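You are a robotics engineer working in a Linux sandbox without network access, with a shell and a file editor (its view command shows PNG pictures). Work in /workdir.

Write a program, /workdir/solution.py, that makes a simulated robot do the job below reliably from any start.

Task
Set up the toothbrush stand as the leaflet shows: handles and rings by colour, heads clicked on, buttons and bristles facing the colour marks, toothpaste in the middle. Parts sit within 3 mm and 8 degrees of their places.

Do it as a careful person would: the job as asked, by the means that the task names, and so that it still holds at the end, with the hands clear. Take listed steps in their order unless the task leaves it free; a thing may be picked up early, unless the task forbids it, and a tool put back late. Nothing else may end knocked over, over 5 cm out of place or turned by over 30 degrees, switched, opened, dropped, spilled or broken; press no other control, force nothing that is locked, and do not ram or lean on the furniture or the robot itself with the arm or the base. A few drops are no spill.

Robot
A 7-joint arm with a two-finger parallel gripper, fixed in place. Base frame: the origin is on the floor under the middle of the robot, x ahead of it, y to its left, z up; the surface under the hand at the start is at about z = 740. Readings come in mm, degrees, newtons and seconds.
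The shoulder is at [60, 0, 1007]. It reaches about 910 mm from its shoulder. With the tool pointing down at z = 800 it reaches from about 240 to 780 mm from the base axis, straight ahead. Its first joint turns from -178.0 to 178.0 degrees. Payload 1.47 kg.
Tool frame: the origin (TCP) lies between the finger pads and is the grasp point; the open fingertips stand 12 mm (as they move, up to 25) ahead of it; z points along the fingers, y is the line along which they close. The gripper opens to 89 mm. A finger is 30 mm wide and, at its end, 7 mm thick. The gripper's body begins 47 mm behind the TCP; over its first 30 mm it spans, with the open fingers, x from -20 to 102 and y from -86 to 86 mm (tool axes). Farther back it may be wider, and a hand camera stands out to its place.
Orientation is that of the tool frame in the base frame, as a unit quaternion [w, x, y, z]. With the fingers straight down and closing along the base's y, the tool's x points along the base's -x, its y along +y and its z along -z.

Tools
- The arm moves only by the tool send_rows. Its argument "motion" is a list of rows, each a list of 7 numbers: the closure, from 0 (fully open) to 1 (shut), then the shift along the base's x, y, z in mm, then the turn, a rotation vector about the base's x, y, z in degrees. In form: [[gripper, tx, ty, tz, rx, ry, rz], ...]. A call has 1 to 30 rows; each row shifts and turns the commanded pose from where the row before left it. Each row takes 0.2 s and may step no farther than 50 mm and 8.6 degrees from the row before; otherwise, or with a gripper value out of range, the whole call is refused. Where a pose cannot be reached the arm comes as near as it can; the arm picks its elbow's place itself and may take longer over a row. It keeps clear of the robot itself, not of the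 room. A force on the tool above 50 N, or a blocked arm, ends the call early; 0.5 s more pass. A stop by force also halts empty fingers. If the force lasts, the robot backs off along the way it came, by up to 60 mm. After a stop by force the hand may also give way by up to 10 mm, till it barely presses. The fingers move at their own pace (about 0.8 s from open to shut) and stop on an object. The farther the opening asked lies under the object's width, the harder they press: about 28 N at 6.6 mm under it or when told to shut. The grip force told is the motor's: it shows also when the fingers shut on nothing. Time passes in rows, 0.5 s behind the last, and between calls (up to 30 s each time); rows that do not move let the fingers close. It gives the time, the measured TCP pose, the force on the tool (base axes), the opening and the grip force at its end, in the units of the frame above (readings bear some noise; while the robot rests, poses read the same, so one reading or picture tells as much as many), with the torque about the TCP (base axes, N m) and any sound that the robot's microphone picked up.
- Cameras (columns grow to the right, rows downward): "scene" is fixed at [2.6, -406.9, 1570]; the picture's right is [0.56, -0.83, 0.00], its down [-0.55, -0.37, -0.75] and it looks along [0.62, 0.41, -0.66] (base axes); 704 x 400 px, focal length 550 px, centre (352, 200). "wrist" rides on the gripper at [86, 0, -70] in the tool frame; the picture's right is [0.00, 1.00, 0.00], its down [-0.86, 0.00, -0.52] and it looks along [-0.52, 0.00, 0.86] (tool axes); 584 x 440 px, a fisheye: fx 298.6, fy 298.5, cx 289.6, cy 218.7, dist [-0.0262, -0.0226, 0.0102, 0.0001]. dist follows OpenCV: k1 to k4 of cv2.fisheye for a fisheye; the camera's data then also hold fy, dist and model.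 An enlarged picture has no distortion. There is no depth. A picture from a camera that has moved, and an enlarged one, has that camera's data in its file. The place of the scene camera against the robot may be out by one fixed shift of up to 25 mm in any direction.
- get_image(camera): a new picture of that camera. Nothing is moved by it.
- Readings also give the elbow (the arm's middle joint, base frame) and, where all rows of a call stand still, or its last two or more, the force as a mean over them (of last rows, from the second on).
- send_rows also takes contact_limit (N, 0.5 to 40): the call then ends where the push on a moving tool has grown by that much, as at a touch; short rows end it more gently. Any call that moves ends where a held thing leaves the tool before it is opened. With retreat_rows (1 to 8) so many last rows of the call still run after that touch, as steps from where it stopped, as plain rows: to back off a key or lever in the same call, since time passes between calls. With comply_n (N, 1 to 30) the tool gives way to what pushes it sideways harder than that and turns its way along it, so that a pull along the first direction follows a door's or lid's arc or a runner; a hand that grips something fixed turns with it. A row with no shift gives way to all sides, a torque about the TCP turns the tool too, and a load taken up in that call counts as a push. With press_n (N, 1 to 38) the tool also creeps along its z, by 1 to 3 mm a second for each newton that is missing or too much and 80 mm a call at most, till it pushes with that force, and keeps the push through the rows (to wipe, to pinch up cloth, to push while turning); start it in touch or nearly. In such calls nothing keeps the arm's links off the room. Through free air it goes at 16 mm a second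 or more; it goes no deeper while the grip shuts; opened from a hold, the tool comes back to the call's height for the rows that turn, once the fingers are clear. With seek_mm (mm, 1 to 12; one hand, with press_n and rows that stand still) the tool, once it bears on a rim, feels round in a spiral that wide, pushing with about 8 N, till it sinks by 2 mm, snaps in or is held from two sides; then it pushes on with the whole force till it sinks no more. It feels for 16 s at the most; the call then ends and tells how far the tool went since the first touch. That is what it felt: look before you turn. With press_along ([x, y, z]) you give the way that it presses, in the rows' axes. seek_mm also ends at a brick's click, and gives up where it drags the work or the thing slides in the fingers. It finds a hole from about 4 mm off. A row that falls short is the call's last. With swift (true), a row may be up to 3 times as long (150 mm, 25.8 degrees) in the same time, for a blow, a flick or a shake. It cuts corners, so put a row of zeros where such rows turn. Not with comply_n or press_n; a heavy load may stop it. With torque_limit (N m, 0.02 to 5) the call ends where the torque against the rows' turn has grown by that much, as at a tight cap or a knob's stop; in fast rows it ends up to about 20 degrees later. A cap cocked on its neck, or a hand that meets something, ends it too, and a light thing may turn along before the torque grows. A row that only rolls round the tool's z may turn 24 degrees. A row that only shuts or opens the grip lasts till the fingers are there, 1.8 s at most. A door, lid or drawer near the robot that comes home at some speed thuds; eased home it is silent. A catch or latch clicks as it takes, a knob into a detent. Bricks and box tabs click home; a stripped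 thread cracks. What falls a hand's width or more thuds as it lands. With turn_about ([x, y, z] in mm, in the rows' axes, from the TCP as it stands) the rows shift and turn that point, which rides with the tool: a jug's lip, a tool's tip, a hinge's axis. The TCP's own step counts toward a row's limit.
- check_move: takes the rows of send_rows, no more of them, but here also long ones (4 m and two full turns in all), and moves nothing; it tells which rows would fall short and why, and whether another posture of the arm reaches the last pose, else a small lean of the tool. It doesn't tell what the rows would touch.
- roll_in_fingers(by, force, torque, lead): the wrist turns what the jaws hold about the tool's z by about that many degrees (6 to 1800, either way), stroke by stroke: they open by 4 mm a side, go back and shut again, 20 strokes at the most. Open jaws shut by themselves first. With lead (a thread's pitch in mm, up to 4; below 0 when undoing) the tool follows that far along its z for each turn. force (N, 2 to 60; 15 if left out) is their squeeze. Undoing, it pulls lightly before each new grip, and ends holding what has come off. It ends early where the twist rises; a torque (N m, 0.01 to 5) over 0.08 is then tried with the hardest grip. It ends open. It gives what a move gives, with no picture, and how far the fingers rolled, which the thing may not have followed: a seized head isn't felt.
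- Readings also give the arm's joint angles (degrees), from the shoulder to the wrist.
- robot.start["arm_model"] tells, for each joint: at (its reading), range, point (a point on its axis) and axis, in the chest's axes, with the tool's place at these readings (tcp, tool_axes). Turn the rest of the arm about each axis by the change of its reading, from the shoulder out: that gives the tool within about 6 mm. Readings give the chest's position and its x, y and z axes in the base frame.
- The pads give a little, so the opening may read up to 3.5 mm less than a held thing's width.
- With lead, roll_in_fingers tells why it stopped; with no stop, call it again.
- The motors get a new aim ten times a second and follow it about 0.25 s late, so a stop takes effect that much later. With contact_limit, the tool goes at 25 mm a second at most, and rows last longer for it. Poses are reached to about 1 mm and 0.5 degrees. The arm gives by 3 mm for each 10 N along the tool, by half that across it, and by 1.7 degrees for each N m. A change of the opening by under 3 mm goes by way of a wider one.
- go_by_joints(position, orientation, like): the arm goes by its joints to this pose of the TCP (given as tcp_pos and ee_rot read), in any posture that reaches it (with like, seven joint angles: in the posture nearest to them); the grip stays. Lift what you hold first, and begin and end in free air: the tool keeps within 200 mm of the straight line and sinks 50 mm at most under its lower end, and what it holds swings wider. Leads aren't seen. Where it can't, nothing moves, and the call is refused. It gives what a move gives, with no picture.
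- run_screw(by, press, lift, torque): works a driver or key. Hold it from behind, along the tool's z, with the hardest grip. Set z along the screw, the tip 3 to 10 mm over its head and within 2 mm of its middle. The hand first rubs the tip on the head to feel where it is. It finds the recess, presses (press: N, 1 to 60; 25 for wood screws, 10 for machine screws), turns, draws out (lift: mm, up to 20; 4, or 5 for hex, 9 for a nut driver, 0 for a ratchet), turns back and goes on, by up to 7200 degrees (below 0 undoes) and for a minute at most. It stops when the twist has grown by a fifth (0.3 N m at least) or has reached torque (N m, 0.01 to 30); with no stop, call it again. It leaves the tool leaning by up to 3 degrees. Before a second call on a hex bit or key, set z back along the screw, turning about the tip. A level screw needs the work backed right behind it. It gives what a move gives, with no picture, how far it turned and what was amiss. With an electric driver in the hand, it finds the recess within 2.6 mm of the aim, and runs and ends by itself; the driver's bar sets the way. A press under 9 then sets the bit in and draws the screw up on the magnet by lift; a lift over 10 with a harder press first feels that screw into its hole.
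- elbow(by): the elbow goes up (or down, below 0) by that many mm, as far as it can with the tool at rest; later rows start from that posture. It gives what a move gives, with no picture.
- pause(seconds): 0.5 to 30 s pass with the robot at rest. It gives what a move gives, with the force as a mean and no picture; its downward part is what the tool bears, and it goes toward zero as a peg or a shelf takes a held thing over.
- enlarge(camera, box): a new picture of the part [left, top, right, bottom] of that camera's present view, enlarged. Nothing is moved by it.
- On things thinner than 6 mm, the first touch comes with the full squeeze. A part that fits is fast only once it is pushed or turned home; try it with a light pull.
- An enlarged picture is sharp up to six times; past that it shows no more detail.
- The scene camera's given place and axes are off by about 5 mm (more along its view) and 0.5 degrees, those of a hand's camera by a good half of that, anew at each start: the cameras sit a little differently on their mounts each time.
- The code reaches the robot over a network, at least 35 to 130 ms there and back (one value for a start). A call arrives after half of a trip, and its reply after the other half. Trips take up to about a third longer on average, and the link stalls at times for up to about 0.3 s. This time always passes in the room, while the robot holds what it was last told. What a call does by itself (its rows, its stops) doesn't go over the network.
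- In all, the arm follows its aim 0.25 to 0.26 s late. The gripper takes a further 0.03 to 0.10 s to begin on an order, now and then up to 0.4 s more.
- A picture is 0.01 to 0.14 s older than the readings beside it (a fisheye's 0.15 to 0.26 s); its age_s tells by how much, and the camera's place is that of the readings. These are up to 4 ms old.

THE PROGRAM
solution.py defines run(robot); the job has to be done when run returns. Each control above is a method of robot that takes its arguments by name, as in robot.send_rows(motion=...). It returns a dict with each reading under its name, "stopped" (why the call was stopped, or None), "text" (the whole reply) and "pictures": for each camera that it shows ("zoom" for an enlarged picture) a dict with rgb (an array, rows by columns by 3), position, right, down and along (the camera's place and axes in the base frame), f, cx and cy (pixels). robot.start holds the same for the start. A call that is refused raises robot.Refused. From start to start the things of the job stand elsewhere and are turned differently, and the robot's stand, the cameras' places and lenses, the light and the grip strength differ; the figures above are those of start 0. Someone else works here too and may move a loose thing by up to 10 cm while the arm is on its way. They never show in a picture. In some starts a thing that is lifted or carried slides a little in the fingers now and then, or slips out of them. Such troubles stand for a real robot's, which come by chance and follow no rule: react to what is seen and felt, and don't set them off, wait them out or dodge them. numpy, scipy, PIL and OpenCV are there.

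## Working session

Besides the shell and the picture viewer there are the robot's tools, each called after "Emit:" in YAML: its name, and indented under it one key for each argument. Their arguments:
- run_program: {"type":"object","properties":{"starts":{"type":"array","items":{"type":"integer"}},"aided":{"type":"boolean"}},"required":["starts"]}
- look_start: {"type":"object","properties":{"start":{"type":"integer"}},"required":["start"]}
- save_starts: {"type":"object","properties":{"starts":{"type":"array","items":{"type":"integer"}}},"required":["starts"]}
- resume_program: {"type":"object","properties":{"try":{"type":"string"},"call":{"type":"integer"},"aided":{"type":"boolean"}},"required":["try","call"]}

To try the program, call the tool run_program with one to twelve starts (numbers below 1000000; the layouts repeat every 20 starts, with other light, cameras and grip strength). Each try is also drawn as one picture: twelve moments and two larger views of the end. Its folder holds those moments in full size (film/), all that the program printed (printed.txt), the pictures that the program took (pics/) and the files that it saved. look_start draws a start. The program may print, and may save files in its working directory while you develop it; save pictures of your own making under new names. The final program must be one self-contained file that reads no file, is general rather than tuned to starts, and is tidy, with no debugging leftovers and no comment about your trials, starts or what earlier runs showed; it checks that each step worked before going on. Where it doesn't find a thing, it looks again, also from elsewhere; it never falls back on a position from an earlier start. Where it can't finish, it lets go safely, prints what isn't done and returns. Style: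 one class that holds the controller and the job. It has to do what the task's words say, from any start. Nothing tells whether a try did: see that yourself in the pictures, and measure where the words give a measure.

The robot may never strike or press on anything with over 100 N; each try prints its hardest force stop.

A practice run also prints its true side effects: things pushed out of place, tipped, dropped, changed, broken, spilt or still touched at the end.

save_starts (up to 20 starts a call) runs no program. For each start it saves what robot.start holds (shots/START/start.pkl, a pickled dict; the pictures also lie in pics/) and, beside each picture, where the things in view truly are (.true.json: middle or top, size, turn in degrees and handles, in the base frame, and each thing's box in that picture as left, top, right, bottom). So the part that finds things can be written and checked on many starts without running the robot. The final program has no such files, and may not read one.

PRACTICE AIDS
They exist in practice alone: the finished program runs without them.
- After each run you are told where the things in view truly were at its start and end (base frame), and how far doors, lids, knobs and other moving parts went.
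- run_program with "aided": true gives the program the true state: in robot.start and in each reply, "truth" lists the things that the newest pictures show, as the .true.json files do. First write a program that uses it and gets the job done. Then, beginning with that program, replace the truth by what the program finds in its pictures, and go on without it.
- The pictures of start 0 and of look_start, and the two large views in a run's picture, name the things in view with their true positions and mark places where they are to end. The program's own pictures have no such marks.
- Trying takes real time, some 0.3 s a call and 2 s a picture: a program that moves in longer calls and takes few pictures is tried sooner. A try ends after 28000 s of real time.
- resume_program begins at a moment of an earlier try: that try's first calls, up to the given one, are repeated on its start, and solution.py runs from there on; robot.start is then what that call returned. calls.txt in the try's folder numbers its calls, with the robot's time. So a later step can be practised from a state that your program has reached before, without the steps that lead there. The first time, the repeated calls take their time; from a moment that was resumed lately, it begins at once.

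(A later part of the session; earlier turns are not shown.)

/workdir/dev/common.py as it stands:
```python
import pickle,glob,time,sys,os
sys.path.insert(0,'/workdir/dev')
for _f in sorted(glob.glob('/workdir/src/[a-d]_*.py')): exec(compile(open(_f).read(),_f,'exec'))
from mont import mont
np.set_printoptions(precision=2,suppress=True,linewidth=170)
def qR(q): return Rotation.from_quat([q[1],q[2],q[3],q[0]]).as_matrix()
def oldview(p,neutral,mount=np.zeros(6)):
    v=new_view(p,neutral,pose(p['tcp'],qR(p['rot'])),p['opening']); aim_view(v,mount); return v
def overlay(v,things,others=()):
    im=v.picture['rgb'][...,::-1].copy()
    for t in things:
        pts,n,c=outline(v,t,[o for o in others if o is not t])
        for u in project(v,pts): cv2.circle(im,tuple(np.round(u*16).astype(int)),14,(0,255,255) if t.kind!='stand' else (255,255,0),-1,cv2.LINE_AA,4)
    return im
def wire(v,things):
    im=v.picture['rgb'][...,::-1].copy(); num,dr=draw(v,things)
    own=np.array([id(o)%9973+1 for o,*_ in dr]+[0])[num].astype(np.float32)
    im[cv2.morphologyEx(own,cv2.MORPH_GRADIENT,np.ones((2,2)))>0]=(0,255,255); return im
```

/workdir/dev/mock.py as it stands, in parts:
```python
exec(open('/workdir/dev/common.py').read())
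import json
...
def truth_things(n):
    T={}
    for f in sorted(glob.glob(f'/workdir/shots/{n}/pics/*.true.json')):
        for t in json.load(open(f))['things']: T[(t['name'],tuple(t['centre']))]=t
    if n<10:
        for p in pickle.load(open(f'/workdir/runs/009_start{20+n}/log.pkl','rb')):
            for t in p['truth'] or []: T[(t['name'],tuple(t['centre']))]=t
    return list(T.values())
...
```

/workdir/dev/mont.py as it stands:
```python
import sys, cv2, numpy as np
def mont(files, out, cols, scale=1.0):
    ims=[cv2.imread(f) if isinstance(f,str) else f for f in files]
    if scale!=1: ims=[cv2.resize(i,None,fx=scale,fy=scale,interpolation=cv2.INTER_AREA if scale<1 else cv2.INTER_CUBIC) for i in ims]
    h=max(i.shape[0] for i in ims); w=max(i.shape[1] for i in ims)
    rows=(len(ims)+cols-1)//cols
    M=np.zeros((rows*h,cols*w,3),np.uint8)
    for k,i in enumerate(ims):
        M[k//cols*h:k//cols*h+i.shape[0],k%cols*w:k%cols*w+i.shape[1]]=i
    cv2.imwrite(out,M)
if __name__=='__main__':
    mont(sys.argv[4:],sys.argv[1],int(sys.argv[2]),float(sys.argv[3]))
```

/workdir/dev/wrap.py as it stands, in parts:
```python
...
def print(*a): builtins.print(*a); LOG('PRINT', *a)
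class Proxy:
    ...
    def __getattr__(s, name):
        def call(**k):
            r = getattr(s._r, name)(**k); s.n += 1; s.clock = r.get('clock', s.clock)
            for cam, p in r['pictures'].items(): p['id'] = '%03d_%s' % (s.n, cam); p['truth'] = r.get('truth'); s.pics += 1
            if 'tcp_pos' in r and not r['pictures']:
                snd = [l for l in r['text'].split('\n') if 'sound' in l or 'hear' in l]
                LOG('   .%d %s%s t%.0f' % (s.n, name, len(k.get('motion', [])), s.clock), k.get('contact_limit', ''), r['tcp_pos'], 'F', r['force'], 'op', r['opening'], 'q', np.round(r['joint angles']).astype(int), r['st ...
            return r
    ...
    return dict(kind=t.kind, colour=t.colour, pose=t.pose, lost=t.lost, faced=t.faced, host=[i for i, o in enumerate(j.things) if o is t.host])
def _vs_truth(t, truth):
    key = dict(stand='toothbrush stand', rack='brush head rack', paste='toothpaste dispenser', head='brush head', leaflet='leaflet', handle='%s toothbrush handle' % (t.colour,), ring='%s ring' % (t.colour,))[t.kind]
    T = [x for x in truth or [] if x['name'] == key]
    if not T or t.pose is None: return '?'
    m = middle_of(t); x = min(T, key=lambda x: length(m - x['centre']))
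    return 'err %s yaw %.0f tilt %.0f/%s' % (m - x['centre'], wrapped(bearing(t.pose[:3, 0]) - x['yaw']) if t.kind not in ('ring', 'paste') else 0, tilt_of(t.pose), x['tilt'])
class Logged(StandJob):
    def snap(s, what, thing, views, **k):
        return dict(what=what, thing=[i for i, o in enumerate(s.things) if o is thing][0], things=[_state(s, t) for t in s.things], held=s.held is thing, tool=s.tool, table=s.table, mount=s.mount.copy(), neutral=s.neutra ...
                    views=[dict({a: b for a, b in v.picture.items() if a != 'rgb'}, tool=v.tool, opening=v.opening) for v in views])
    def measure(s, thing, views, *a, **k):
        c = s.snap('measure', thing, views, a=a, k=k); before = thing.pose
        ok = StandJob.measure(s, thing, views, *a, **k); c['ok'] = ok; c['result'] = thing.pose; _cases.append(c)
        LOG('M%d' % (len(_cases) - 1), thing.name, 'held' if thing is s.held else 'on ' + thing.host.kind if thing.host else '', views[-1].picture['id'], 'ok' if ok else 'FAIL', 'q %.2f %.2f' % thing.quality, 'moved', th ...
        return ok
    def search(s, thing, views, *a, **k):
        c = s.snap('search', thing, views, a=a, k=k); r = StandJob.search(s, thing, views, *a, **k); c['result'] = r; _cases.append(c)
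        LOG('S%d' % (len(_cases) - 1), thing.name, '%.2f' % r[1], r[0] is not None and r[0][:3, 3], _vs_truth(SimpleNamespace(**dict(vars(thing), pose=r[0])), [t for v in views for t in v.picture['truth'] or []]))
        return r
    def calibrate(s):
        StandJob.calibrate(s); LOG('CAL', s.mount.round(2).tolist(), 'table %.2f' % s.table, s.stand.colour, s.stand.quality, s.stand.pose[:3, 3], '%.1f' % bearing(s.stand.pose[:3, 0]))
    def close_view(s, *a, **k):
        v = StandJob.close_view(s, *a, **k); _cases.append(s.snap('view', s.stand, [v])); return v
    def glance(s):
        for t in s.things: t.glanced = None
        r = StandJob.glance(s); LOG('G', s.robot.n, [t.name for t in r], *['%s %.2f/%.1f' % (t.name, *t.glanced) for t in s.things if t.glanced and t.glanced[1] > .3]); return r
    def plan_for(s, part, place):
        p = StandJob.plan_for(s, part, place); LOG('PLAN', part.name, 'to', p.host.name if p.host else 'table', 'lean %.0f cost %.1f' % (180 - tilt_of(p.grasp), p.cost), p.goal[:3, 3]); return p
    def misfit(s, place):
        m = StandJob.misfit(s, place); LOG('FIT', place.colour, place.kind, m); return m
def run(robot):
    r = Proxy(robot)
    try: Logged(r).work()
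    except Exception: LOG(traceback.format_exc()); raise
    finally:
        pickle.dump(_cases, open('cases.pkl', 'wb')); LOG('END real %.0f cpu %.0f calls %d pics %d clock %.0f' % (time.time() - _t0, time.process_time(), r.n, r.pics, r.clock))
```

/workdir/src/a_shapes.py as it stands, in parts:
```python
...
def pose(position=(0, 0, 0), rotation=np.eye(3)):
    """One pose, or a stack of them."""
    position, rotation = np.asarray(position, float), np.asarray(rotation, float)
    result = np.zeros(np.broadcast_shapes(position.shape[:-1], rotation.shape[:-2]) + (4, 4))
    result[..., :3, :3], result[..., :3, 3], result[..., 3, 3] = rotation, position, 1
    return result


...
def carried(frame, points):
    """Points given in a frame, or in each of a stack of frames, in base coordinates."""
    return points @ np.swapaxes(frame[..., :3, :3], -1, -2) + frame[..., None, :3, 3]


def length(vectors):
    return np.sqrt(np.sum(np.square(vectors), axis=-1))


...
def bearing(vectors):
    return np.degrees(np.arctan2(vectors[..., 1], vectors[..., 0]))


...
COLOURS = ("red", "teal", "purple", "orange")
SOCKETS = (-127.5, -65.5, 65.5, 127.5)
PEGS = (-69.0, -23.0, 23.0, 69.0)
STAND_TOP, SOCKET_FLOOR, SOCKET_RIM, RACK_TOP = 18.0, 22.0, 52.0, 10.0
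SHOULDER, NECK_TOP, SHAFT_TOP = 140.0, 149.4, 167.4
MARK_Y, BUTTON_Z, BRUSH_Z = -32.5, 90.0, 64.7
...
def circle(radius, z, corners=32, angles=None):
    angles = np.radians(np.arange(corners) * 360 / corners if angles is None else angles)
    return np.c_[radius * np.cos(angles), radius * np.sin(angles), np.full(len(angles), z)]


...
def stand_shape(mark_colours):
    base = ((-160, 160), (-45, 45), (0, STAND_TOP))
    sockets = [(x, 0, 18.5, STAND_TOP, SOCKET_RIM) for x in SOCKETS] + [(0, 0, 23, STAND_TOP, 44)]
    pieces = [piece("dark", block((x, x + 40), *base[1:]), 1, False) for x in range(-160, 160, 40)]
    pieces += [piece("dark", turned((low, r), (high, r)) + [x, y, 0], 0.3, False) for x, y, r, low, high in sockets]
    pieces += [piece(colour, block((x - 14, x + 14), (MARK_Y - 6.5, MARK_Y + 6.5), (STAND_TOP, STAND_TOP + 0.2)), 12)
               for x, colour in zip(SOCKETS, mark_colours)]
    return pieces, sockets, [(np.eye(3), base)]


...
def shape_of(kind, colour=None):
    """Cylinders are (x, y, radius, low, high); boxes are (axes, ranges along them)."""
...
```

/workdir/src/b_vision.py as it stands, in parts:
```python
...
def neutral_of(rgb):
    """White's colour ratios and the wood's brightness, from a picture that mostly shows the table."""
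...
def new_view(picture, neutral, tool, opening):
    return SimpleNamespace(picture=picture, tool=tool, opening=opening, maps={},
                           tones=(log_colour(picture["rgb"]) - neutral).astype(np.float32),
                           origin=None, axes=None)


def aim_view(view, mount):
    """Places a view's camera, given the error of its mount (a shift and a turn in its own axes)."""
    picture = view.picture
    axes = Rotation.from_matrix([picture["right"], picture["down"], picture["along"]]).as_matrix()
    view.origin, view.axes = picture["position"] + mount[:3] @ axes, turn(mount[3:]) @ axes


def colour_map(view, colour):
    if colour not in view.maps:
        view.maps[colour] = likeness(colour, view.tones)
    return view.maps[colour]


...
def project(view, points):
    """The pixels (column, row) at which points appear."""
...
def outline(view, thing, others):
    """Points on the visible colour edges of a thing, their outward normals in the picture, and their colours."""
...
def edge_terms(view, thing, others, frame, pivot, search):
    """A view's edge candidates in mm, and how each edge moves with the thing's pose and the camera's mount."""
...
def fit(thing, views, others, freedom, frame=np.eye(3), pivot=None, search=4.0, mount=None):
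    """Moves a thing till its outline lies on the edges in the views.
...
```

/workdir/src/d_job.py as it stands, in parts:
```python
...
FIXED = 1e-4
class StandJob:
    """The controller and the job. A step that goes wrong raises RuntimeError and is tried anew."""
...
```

```bash
cd /workdir; sed -i "s/'faced' \* thing.faced/'faced' * int(thing.faced)/; s/LOG(traceback.format_exc()); raise/LOG(traceback.format_exc()); builtins.print('CRASHED, see log')/" dev/wrap.py; for d in runs/011*; do grep -v "^   \." $d/log.txt | grep "^[SMCEG]" | cut -c1-170; done; grep "^   \." runs/011_start0/log.txt | sed -n 8,24p | cut -c1-150; ls runs/011_start0/pics/*.png | tail -9
```

```text
S0 leaflet 0.86 [ 575.2 -487.1  740. ] err [-358.2 -230.9   -1.1] yaw 90 tilt 0/0
S1 stand 0.67 [663.3 188.5 740. ] err [-2.7  1.5  0. ] yaw 1 tilt 0/0
S2 red handle 0.87 [732.8 455.7 740. ] err [-6.7 -2.2 -0.3] yaw -31 tilt 0/0
S3 teal handle 0.74 [569.9 410.1 740. ] err [-5.5 -1.7 -0.3] yaw -23 tilt 0/0
S4 purple handle 0.79 [601.2 490.7 740. ] err [-5.3 -4.5 -0.3] yaw 76 tilt 0/0
S5 orange handle 0.75 [632.3 366.8 740. ] err [-5.8 -2.6 -0.3] yaw 69 tilt 0/0
S6 paste 0.77 [ 598.1 -241.   740. ] err [-3.9  1.   0. ] yaw 0 tilt 0/0
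S7 rack 0.64 [730.5 -56.7 740. ] err [-3.5  1.3 -6. ] yaw 1 tilt 0/0
S8 red ring 0.69 [ 535.4 -132.6  740. ] err [-2.6  0.4  0.5] yaw 0 tilt 0/0
S9 teal ring 0.60 [560.8  38.3 740. ] err [-4.2  0.3  0.5] yaw 0 tilt 0/0
S10 purple ring 0.67 [602.8 -98.2 740. ] err [-3.2 -0.2  0.5] yaw 0 tilt 0/0
S11 orange ring 0.13 [455.7  88.2 740. ] err [0.7 0.2 0.5] yaw 0 tilt 0/0
CAL [-1.26, -1.98, -1.08, -0.22, 0.01, 0.19] table 744.68 ('red', 'teal', 'purple', 'orange') (np.float64(0.7425903680610215), 0) [665.2 188.  744.7] -28.0
M19 rack  034_zoom ok q 0.47 0.55 moved [ 2.7 -1.5 -0. ] [ 0.  -0.  -0.3]  err [-0.8 -0.3 -1.3] yaw 1 tilt 0/0
END real 90 cpu 40 calls 37 pics 14 clock 96
S0 leaflet 0.72 [ 670.5 -184.4  740. ] err [-350.2  -80.1   -1.1] yaw 174 tilt 0/0
S1 stand 0.63 [745.6 113.9 740. ] err [ 3.6 -0.1  0. ] yaw -1 tilt 0/0
S2 red handle 0.69 [579.7 402.1 740. ] err [-0.7 -2.2 -0.3] yaw -8 tilt 0/0
S3 teal handle 0.61 [478.9 261.1 740. ] err [ 1.2  1.4 -0.3] yaw -123 tilt 0/0
S4 purple handle 0.74 [597.6 346.7 740. ] err [ 0.8  1.2 -0.3] yaw -96 tilt 0/0
S5 orange handle 0.79 [665.2 327.6 740. ] err [ 0.8  0.9 -0.3] yaw -21 tilt 0/0
S6 paste 0.65 [ 531.7 -124.   740. ] err [1.7 3.  0. ] yaw 0 tilt 0/0
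S7 rack 0.55 [ 747.9 -207.7  740. ] err [ 2.9  2.3 -6. ] yaw 2 tilt 0/0
S8 red ring 0.09 [947.9  20.8 740. ] err [437.9 268.8   0.5] yaw 0 tilt 0/0
S9 teal ring 0.41 [484.1  31.1 740. ] err [4.1 2.1 0.5] yaw 0 tilt 0/0
S10 purple ring 0.32 [ 450.9 -109.5  740. ] err [2.9 0.5 0.5] yaw 0 tilt 0/0
S11 orange ring 0.35 [553.2  74.  740. ] err [1.2 6.  0.5] yaw 0 tilt 0/0
CAL [-3.13, 2.95, -3.22, 0.09, -0.17, -0.3] table 744.45 ('red', 'teal', 'purple', 'orange') (np.float64(0.6174741495782449), 0) [740.9 114.4 744.5] -76.6
M19 rack  036_zoom ok q 0.43 0.56 moved [-3.4  1.3  0. ] [-0.   0.  -1.8]  err [-0.5  3.6 -1.5] yaw -0 tilt 0/0
END real 89 cpu 40 calls 39 pics 14 clock 94
   .11 elbow0 t18  [392.8, -242.0, 1060.7] F [0.6, -0.3, 0.0] op 89.0 q [-32 -30  -4 137  -3  51   2] 
   .13 send_rows10 t21  [469.4, -1.5, 1061.7] F [-0.2, 0.6, -0.1] op 89.0 q [-12 -31   9 137   7  52  -6] 
   .15 send_rows10 t24  [392.3, 243.0, 1059.8] F [-0.5, 0.1, 1.0] op 89.0 q [  9 -33  23 137  18  53 -13] 
   .16 elbow0 t25  [392.2, 243.0, 1059.5] F [0.3, 0.6, 2.2] op 89.0 q [ 22 -31  12 137   9  52  -7] 
   .18 send_rows13 t58  [600.3, 151.7, 974.5] F [0.6, 0.0, 0.3] op 89.0 q [ 12   6   3 114   6  44 -19] 
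   .20 send_rows11 t61  [589.0, 275.0, 972.4] F [0.7, -0.1, -0.9] op 89.0 q [ 34  25   0  84 -20  73  57] 
   .21 send_rows13 t65  [570.1, 350.0, 990.5] F [-0.6, 0.6, 0.1] op 89.0 q [ 55  40 -10  64 -33  90 111] 
   .23 send_rows11 t68  [599.8, 224.4, 974.9] F [-0.1, -0.1, 0.0] op 89.0 q [ 30  15  -4 100 -16  57  65] 
   .25 send_rows9 t71  [479.1, 236.1, 993.8] F [-0.4, 0.3, -0.2] op 89.0 q [ 38 -12   2 136 -53  43  91] 
   .27 send_rows10 t75  [591.0, 186.7, 974.1] F [0.6, -0.4, 0.1] op 89.0 q [ 31   7 -10 113  -7  45  25] 
   .29 send_rows11 t78  [637.9, 49.5, 938.1] F [0.0, -0.1, -0.1] op 89.0 q [  2  28  -8  86  28  76 -61] 
   .30 send_rows14 t82  [664.2, -44.1, 942.2] F [-0.5, 0.7, 0.4] op 89.0 q [ -25   43    4   71   47   92 -121] 
   .32 send_rows12 t88  [647.0, -59.9, 967.8] F [0.3, 0.0, -0.5] op 89.0 q [-10  22  -7  93  34  68 -73] 
   .33 send_rows12 t91  [602.3, -56.9, 998.7] F [0.3, 0.5, 0.7] op 89.0 q [  3  -4 -10 128   6  28 -11] 
   .35 send_rows16 t96  [482.8, 364.2, 976.9] F [-0.7, 0.2, -0.3] op 89.0 q [ 27   2  22 124 -56  38  90] 
   .36 elbow0 t96  [482.9, 364.2, 977.0] F [1.0, 0.1, 0.2] op 89.0 q [ 27   2  22 124 -56  38  90] 
runs/011_start0/pics/020_wrist.png
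runs/011_start0/pics/023_zoom.png
runs/011_start0/pics/027_zoom.png
runs/011_start0/pics/029_zoom.png
runs/011_start0/pics/032_zoom.png
runs/011_start0/pics/034_zoom.png
runs/011_start0/pics/038_zoom.png
runs/011_start0/pics/042_zoom.png
runs/011_start0/pics/046_zoom.png
```

```bash
cd /workdir; sed -i "s/p\['id'\] = '%03d_%s' % (s.n, cam);/p['id'] = 'P%d' % s.pics;/" dev/wrap.py; cat > dev/cases.py <<'E'
exec(open('/workdir/dev/common.py').read())
_w=open('/workdir/dev/wrap.py').read(); exec(_w[_w.index('def _vs_truth'):_w.index('class Logged')])
class Run:
    def __init__(s,d):
        s.d=glob.glob('/workdir/runs/'+d+'*')[0]; s.C=pickle.load(open(s.d+'/cases.pkl','rb'))
        s.files=[f for f in sorted(glob.glob(s.d+'/pics/*.png'),key=lambda f:int(os.path.basename(f).split('_')[0])) if not os.path.basename(f).startswith('000')]
        ids=sorted({v['id'] for c in s.C for v in c['views']})
        s.old={i:k for k,i in enumerate(ids)} if not ids[0].startswith('P') else None
    def rgb(s,i): return cv2.imread(s.files[s.old[i] if s.old else int(i[1:])])[...,::-1].copy()
    def job(s,n):
        c=s.C[n]; j=StandJob(SimpleNamespace(start=pickle.load(open('/workdir/shots/0/start.pkl','rb'))))
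        for t,st in zip(j.things,c['things']):
            t.colour=st['colour']; t.shape=shape_of(t.kind,t.colour); t.pose=st['pose']; t.lost=st['lost']; t.faced=st['faced']; t.host=j.things[st['host'][0]] if st['host'] else None
        j.table,j.mount,j.neutral,j.tool=c['table'],c['mount'].copy(),c['neutral'],c['tool']; th=j.things[c['thing']]
        if c['held']: j.held=th
        V=[]
        for v in c['views']:
            w=new_view(dict(v,rgb=s.rgb(v['id'])),j.neutral,v['tool'],v['opening']); aim_view(w,j.mount); V.append(w)
        return j,th,V,c
E
cat > dev/t2.py <<'E'
exec(open('/workdir/dev/cases.py').read())
R=Run('011_start0'); print([(i,c['what']) for i,c in enumerate(R.C)][11:])
j,th,_,c=R.job(19); V=[R.job(i)[2][0] for i in range(12,18)]
for v in V: aim_view(v,j.mount)
mont([wire(v,[j.stand]) for v in V],'view/a.png',3,1)
E
python dev/t2.py
```

```text
[(11, 'search'), (12, 'view'), (13, 'view'), (14, 'view'), (15, 'view'), (16, 'view'), (17, 'view'), (18, 'view'), (19, 'measure'), (20, 'view'), (21, 'measure')]
```

View /workdir/view/a.png

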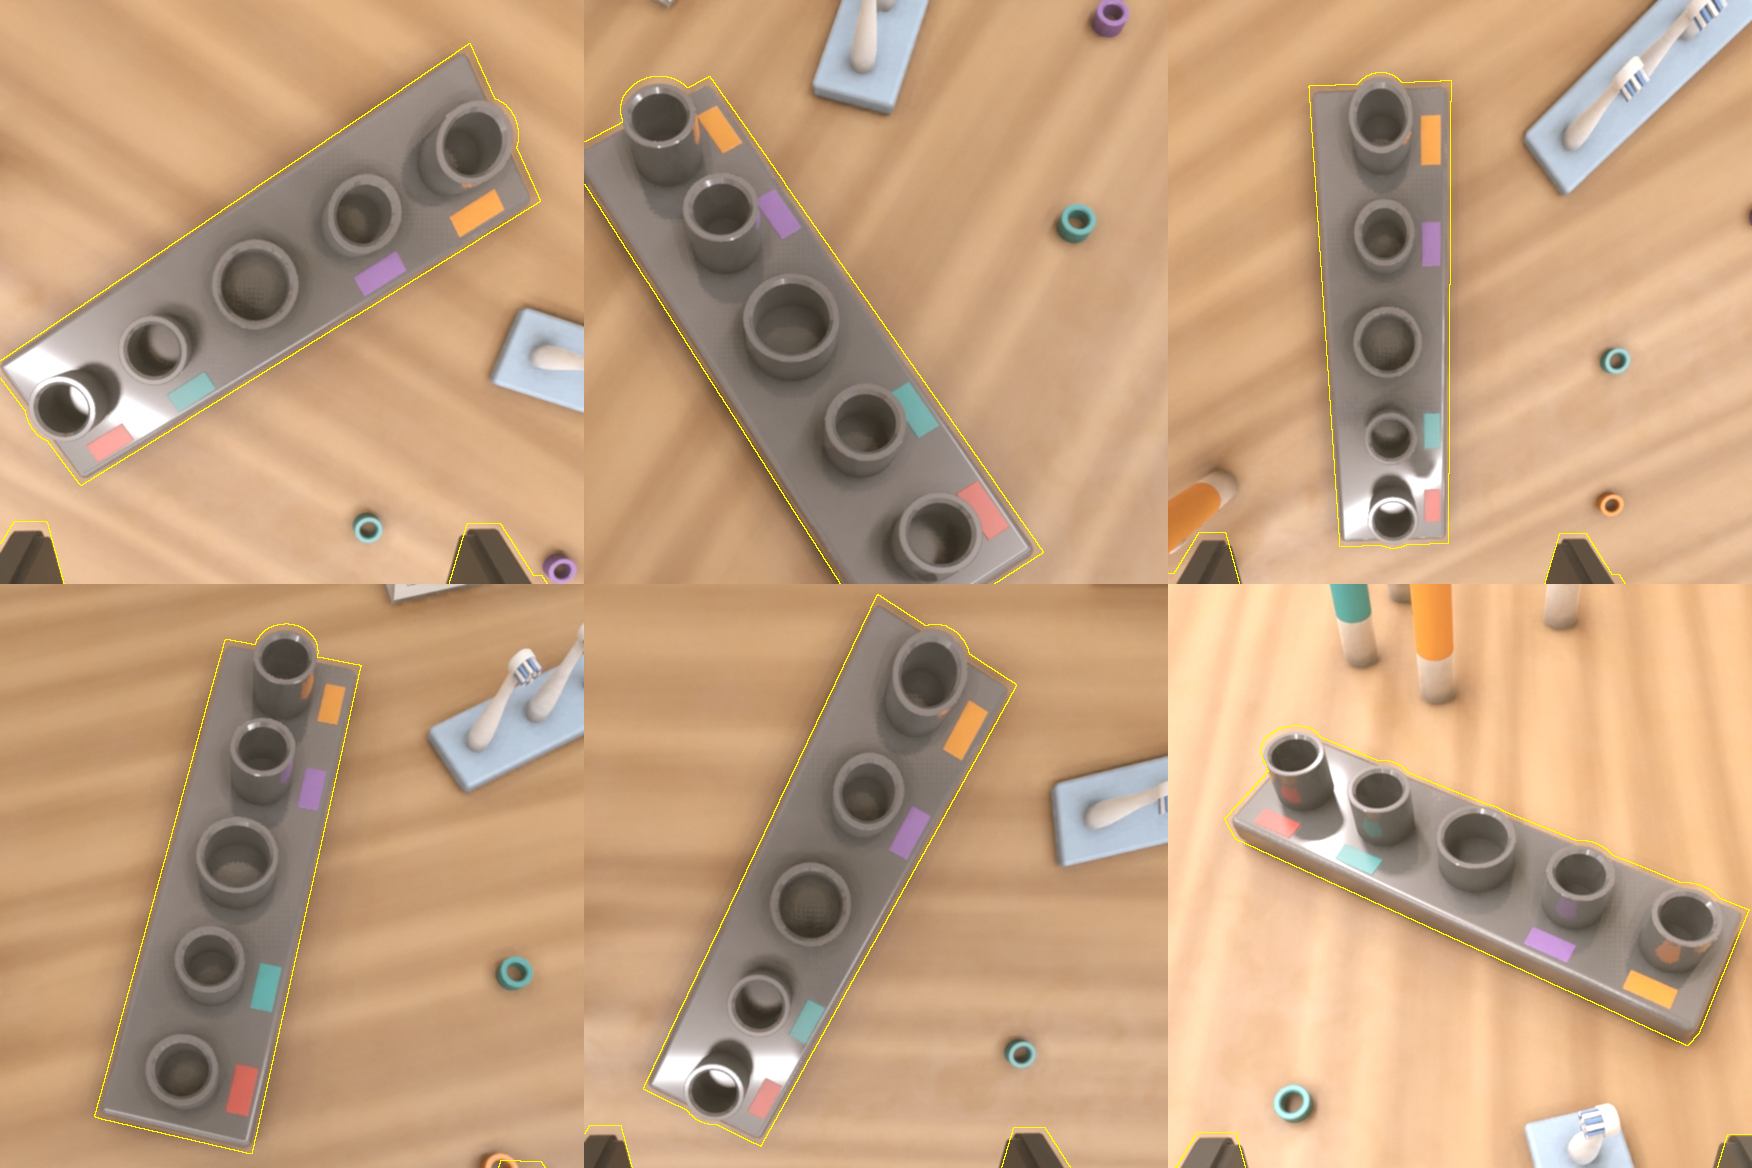

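```bash
cd /workdir; sed -i 's/STAND_TOP, SOCKET_FLOOR, SOCKET_RIM, RACK_TOP = 18.0/STAND_TOP, SOCKET_FLOOR, SOCKET_RIM, RACK_TOP = 22.0/' src/a_shapes.py; cat > dev/t2.py <<'E'
exec(open('/workdir/dev/cases.py').read())
from scipy.optimize import minimize
for d in ('011_start0','011_start25'):
    R=Run(d); j,th,_,c=R.job(19); V=[R.job(i)[2][0] for i in range(12,18)]; st=j.stand; st.pose[2,3]=740; m=j.mount
    for v in V: aim_view(v,m)
    for s in (4,2): sh,u=fit(st,V,[],[10,10,5,FIXED,FIXED,3],search=s,mount=m)
    print(d,sh,u,st.pose[:3,3],bearing(st.pose[:3,0]),m)
    rows=[]
    for v in V:
        pts,n,col=outline(v,st,[]); t=edge_terms(v,st,[],st.pose[:3,:3],st.pose[:3,3],2)
        w=t.strengths*np.exp(-t.offsets**2/2); k=w.argmax(1); o=t.offsets[np.arange(len(k)),k]; loc=(pts-st.pose[:3,3])@st.pose[:3,:3]
        g=w.max(1)>.3; rows.append(np.c_[loc[g],t.jacobian[g,:2],o[g]]); print('   view rms %.2f mean %.2f'%(o[g].std(),o[g].mean()),end='')
    A=np.concatenate(rows); print()
    for x in SOCKETS:
        a=A[np.abs(A[:,0]-x)<16]; J=np.c_[a[:,3:5],np.abs(a[:,3:5])*np.c_[np.abs(a[:,0]-x)>13.9,np.abs(a[:,1]-MARK_Y)>6.4]]
        print(x,np.linalg.lstsq(J,a[:,5],rcond=None)[0])
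    # sockets: maximise radial gradient of inner and outer rim circles
    G=[cv2.GaussianBlur(v.tones[...,2],(0,0),.8) for v in V]; ang=np.linspace(0,360,120,endpoint=False)
    def samp(p,r):
        P=carried(st.pose,circle(r,p[2],angles=ang)+[p[0],p[1],0]); return np.concatenate([cv2.remap(g,project(v,P).astype(np.float32)[None],None,cv2.INTER_LINEAR,borderMode=1)[0] for g,v in zip(G,V)])
    for x in (*SOCKETS,0):
        r0=(23 if x==0 else 18.5); best=None
        for z0 in (46,49,52):
            f=lambda p:-(np.abs(samp(p,p[3]+.4)-samp(p,p[3]-.4)).clip(0,.15).mean()+np.abs(samp(p,p[4]+.4)-samp(p,p[4]-.4)).clip(0,.15).mean())
            p0=np.array([x,0,z0,r0,r0-3.5]); r=minimize(f,p0,method='Nelder-Mead',options=dict(initial_simplex=np.r_[[p0],p0+.7*np.eye(5)],xatol=.02))
            if best is None or r.fun<best.fun: best=r
        print('  socket',x,best.x,best.fun)
E
python dev/t2.py
```

```text
011_start0 0.7430698734204558 [0.05 0.06 0.18 0.   0.   0.17] [665.19 188.02 740.65] -28.019458688207003 [-1.28 -2.   -1.06 -0.21  0.    0.18]
   view rms 0.36 mean -0.09   view rms 0.23 mean -0.17   view rms 0.34 mean -0.14   view rms 0.20 mean -0.15   view rms 0.35 mean -0.08   view rms 0.29 mean -0.04
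-127.5 [ 0.11  0.09 -0.15  0.11]
-65.5 [-0.22 -0.11 -0.04 -0.09]
65.5 [ 0.18  0.01 -0.29 -0.36]
127.5 [-0.04  0.02 -0.06 -0.03]
  socket -127.5 [-127.23    0.44   48.13   14.78   14.82] -0.2750653624534607
  socket -65.5 [-65.51   0.08  50.39  18.61  14.24] -0.21322761476039886
  socket 65.5 [65.71 -0.02 50.79 18.92 14.03] -0.2561274766921997
  socket 127.5 [127.59  -0.01  50.56  18.83  14.07] -0.23897425830364227
  socket 0 [ 0.05 -0.03 44.54 23.33 18.85] -0.24860359728336334
011_start25 0.6172589228647266 [0.05 0.05 0.25 0.   0.   0.2 ] [740.95 114.4  740.46] -76.60345034682601 [-3.13  2.96 -3.22  0.09 -0.17 -0.3 ]
   view rms 0.39 mean 0.01   view rms 0.38 mean -0.01   view rms 0.46 mean -0.04   view rms 0.17 mean -0.07   view rms 0.34 mean -0.26   view rms 0.35 mean 0.03
-127.5 [ 0.11 -0.18  0.01  0.28]
-65.5 [-0.17 -0.03 -0.29 -0.04]
65.5 [ 0.2  -0.07 -0.36 -0.11]
127.5 [-0.11  0.03 -0.02  0.06]
  socket -127.5 [-127.26    0.21   50.49   18.74   14.18] -0.23346620798110962
  socket -65.5 [-65.6    0.18  50.47  18.82  14.24] -0.24669529497623444
  socket 65.5 [65.79  0.24 50.17 18.94 14.18] -0.25500577688217163
  socket 127.5 [127.57   0.1   50.11  18.92  14.09] -0.25030526518821716
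  socket 0 [ 0.04  0.18 44.1  23.32 18.92] -0.2568221986293793
```

```bash
cd /workdir; python - <<'E'
s=open('src/a_shapes.py').read()
s=s.replace("SOCKETS = (-127.5, -65.5, 65.5, 127.5)","SOCKETS = (-127.4, -65.7, 65.7, 127.4)").replace("(STAND_TOP, STAND_TOP + 0.2)","(STAND_TOP + 0.4, STAND_TOP + 0.6)").replace("(0, 0, 23, STAND_TOP, 44)","(0, 0, 23, STAND_TOP, 46)")
open('src/a_shapes.py','w').write(s)
E
cat > dev/t2.py <<'E'
exec(open('/workdir/dev/cases.py').read())
for d in ('011_start0','011_start25'):
  R=Run(d)
  for use in (0,1,2):
    j,th,_,c=R.job(19); V=[R.job(i)[2][0] for i in range(12,18)]; st=j.stand; st.pose=st.pose.copy(); st.pose[2,3]=740; m=j.mount
    V=V if use==0 else V+R.job(1)[2] if use==1 else R.job(1)[2]
    for v in V: aim_view(v,m)
    for s in (4,2): sh,u=fit(st,V,[],[10,10,5,FIXED,FIXED,3],search=s,mount=m)
    print(d,'%.2f'%sh,u,st.pose[:3,3],'%.2f'%bearing(st.pose[:3,0]),m)
E
python dev/t2.py
```

```text
011_start0 0.75 [0.05 0.06 0.18 0.   0.   0.17] [665.16 188.02 740.32] -28.04 [-1.15 -1.93 -1.08 -0.22  0.03  0.17]
011_start0 0.72 [0.05 0.05 0.14 0.   0.   0.03] [665.08 188.11 739.87] -28.45 [-1.49 -2.92 -1.4  -0.03  0.1  -0.25]
011_start0 0.75 [0.85 0.61 0.88 0.   0.   0.07] [662.03 187.35 741.56] -28.54 [-1.14  0.2  -2.05 -0.05  0.11 -0.24]
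011_start25 0.62 [0.05 0.05 0.25 0.   0.   0.2 ] [740.93 114.41 740.05] -76.69 [-3.29  3.07 -3.33  0.07 -0.17 -0.39]
011_start25 0.63 [0.04 0.05 0.18 0.   0.   0.03] [740.83 114.44 740.21] -76.45 [-1.64  3.32 -4.13  0.06  0.04 -0.15]
011_start25 0.73 [0.89 0.66 0.94 0.   0.   0.07] [737.67 113.64 742.69] -76.44 [-0.81  5.13 -5.82  0.18  0.07 -0.15]
```

```bash
cd /workdir; cat > dev/t2.py <<'E'
exec(open('/workdir/dev/cases.py').read())
rows=[]
for d in ('011_start0','011_start25'):
  R=Run(d); j,th,V,c=R.job(1); m=R.job(19)[0].mount; print(j.neutral,[neutral_of(v.picture['rgb']) for v in V])
  for col in COLOURS:
    T=[t for v in V for t in v.picture['truth'] if t['name']==col+' ring'][0]; out=[]
    for v in V[3:]:
        aim_view(v,m); u=project(v,np.array(T['centre'],float)).round().astype(int)
        if 20<u[0]<564 and 20<u[1]<300:
            crop=v.picture['rgb'][u[1]-16:u[1]+16,u[0]-16:u[0]+16,::-1]; mp=(colour_map(v,col)[u[1]-16:u[1]+16,u[0]-16:u[0]+16,None]*255).astype(np.uint8).repeat(3,2)
            pts=project(v,circle(8.3,749,12)+[*T['centre'][:2],0]).round().astype(int); t=np.median(v.tones[pts[:,1],pts[:,0]],axis=0); w=np.median(v.tones[u[1]-20:u[1]+20,u[0]-20:u[0]+20].reshape(-1,3),axis=0)
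            out.append('h%.0f s%.2f b%.2f (wood h%.0f s%.2f b%.2f)'%(bearing(t),length(t[:2]),t[2],bearing(w),length(w[:2]),w[2])); last=np.r_[crop,mp]
    rows.append(last); print(col,*out)
mont(rows,'view/a.png',8,4)
E
python dev/t2.py
```

```text
[ 0.07 -0.06  5.27] [array([ 0.07, -0.06,  5.27]), array([ 0.07, -0.06,  5.24]), array([ 0.06, -0.06,  5.2 ]), array([ 0.03, -0.  ,  5.32]), array([ 0.04, -0.  ,  5.29]), array([0.03, 0.01, 5.32])]
red h-16 s0.54 b0.04 (wood h-51 s0.29 b0.02) h-16 s0.44 b0.01 (wood h-49 s0.27 b-0.01) h-27 s0.43 b0.02 (wood h-52 s0.30 b0.04)
teal h-157 s0.14 b-0.21 (wood h-53 s0.30 b0.03) h-174 s0.23 b-0.25 (wood h-51 s0.28 b-0.03) h-136 s0.13 b-0.19 (wood h-52 s0.29 b0.03)
purple h45 s0.29 b-0.14 (wood h-52 s0.30 b0.04) h47 s0.29 b-0.17 (wood h-51 s0.29 b-0.01) h17 s0.21 b-0.07 (wood h-53 s0.30 b0.05)
orange h-51 s0.41 b0.05 (wood h-50 s0.26 b0.03) h-47 s0.34 b0.17 (wood h-47 s0.22 b0.04) h-52 s0.40 b0.07 (wood h-49 s0.26 b0.01)
[ 0.02 -0.04  5.48] [array([ 0.02, -0.04,  5.48]), array([ 0.02, -0.04,  5.37]), array([ 0.02, -0.04,  5.52]), array([-0.  ,  0.01,  5.51]), array([ 0.02, -0.02,  5.55]), array([ 0.02, -0.01,  5.56])]
red h-14 s0.50 b0.02 (wood h-50 s0.29 b-0.03) h-19 s0.36 b0.07 (wood h-55 s0.24 b0.07)
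teal h-154 s0.14 b-0.18 (wood h-51 s0.27 b-0.03) h-175 s0.19 b-0.01 (wood h-59 s0.20 b0.07) h-168 s0.20 b-0.11 (wood h-55 s0.26 b0.07)
purple h49 s0.26 b-0.13 (wood h-48 s0.25 b-0.03) h49 s0.20 b0.04 (wood h-59 s0.18 b0.07) h35 s0.22 b-0.04 (wood h-54 s0.25 b0.07)
orange h-59 s0.45 b0.04 (wood h-52 s0.31 b-0.03) h-66 s0.46 b0.07 (wood h-50 s0.28 b0.06) h-71 s0.48 b0.07 (wood h-52 s0.30 b0.07)
```

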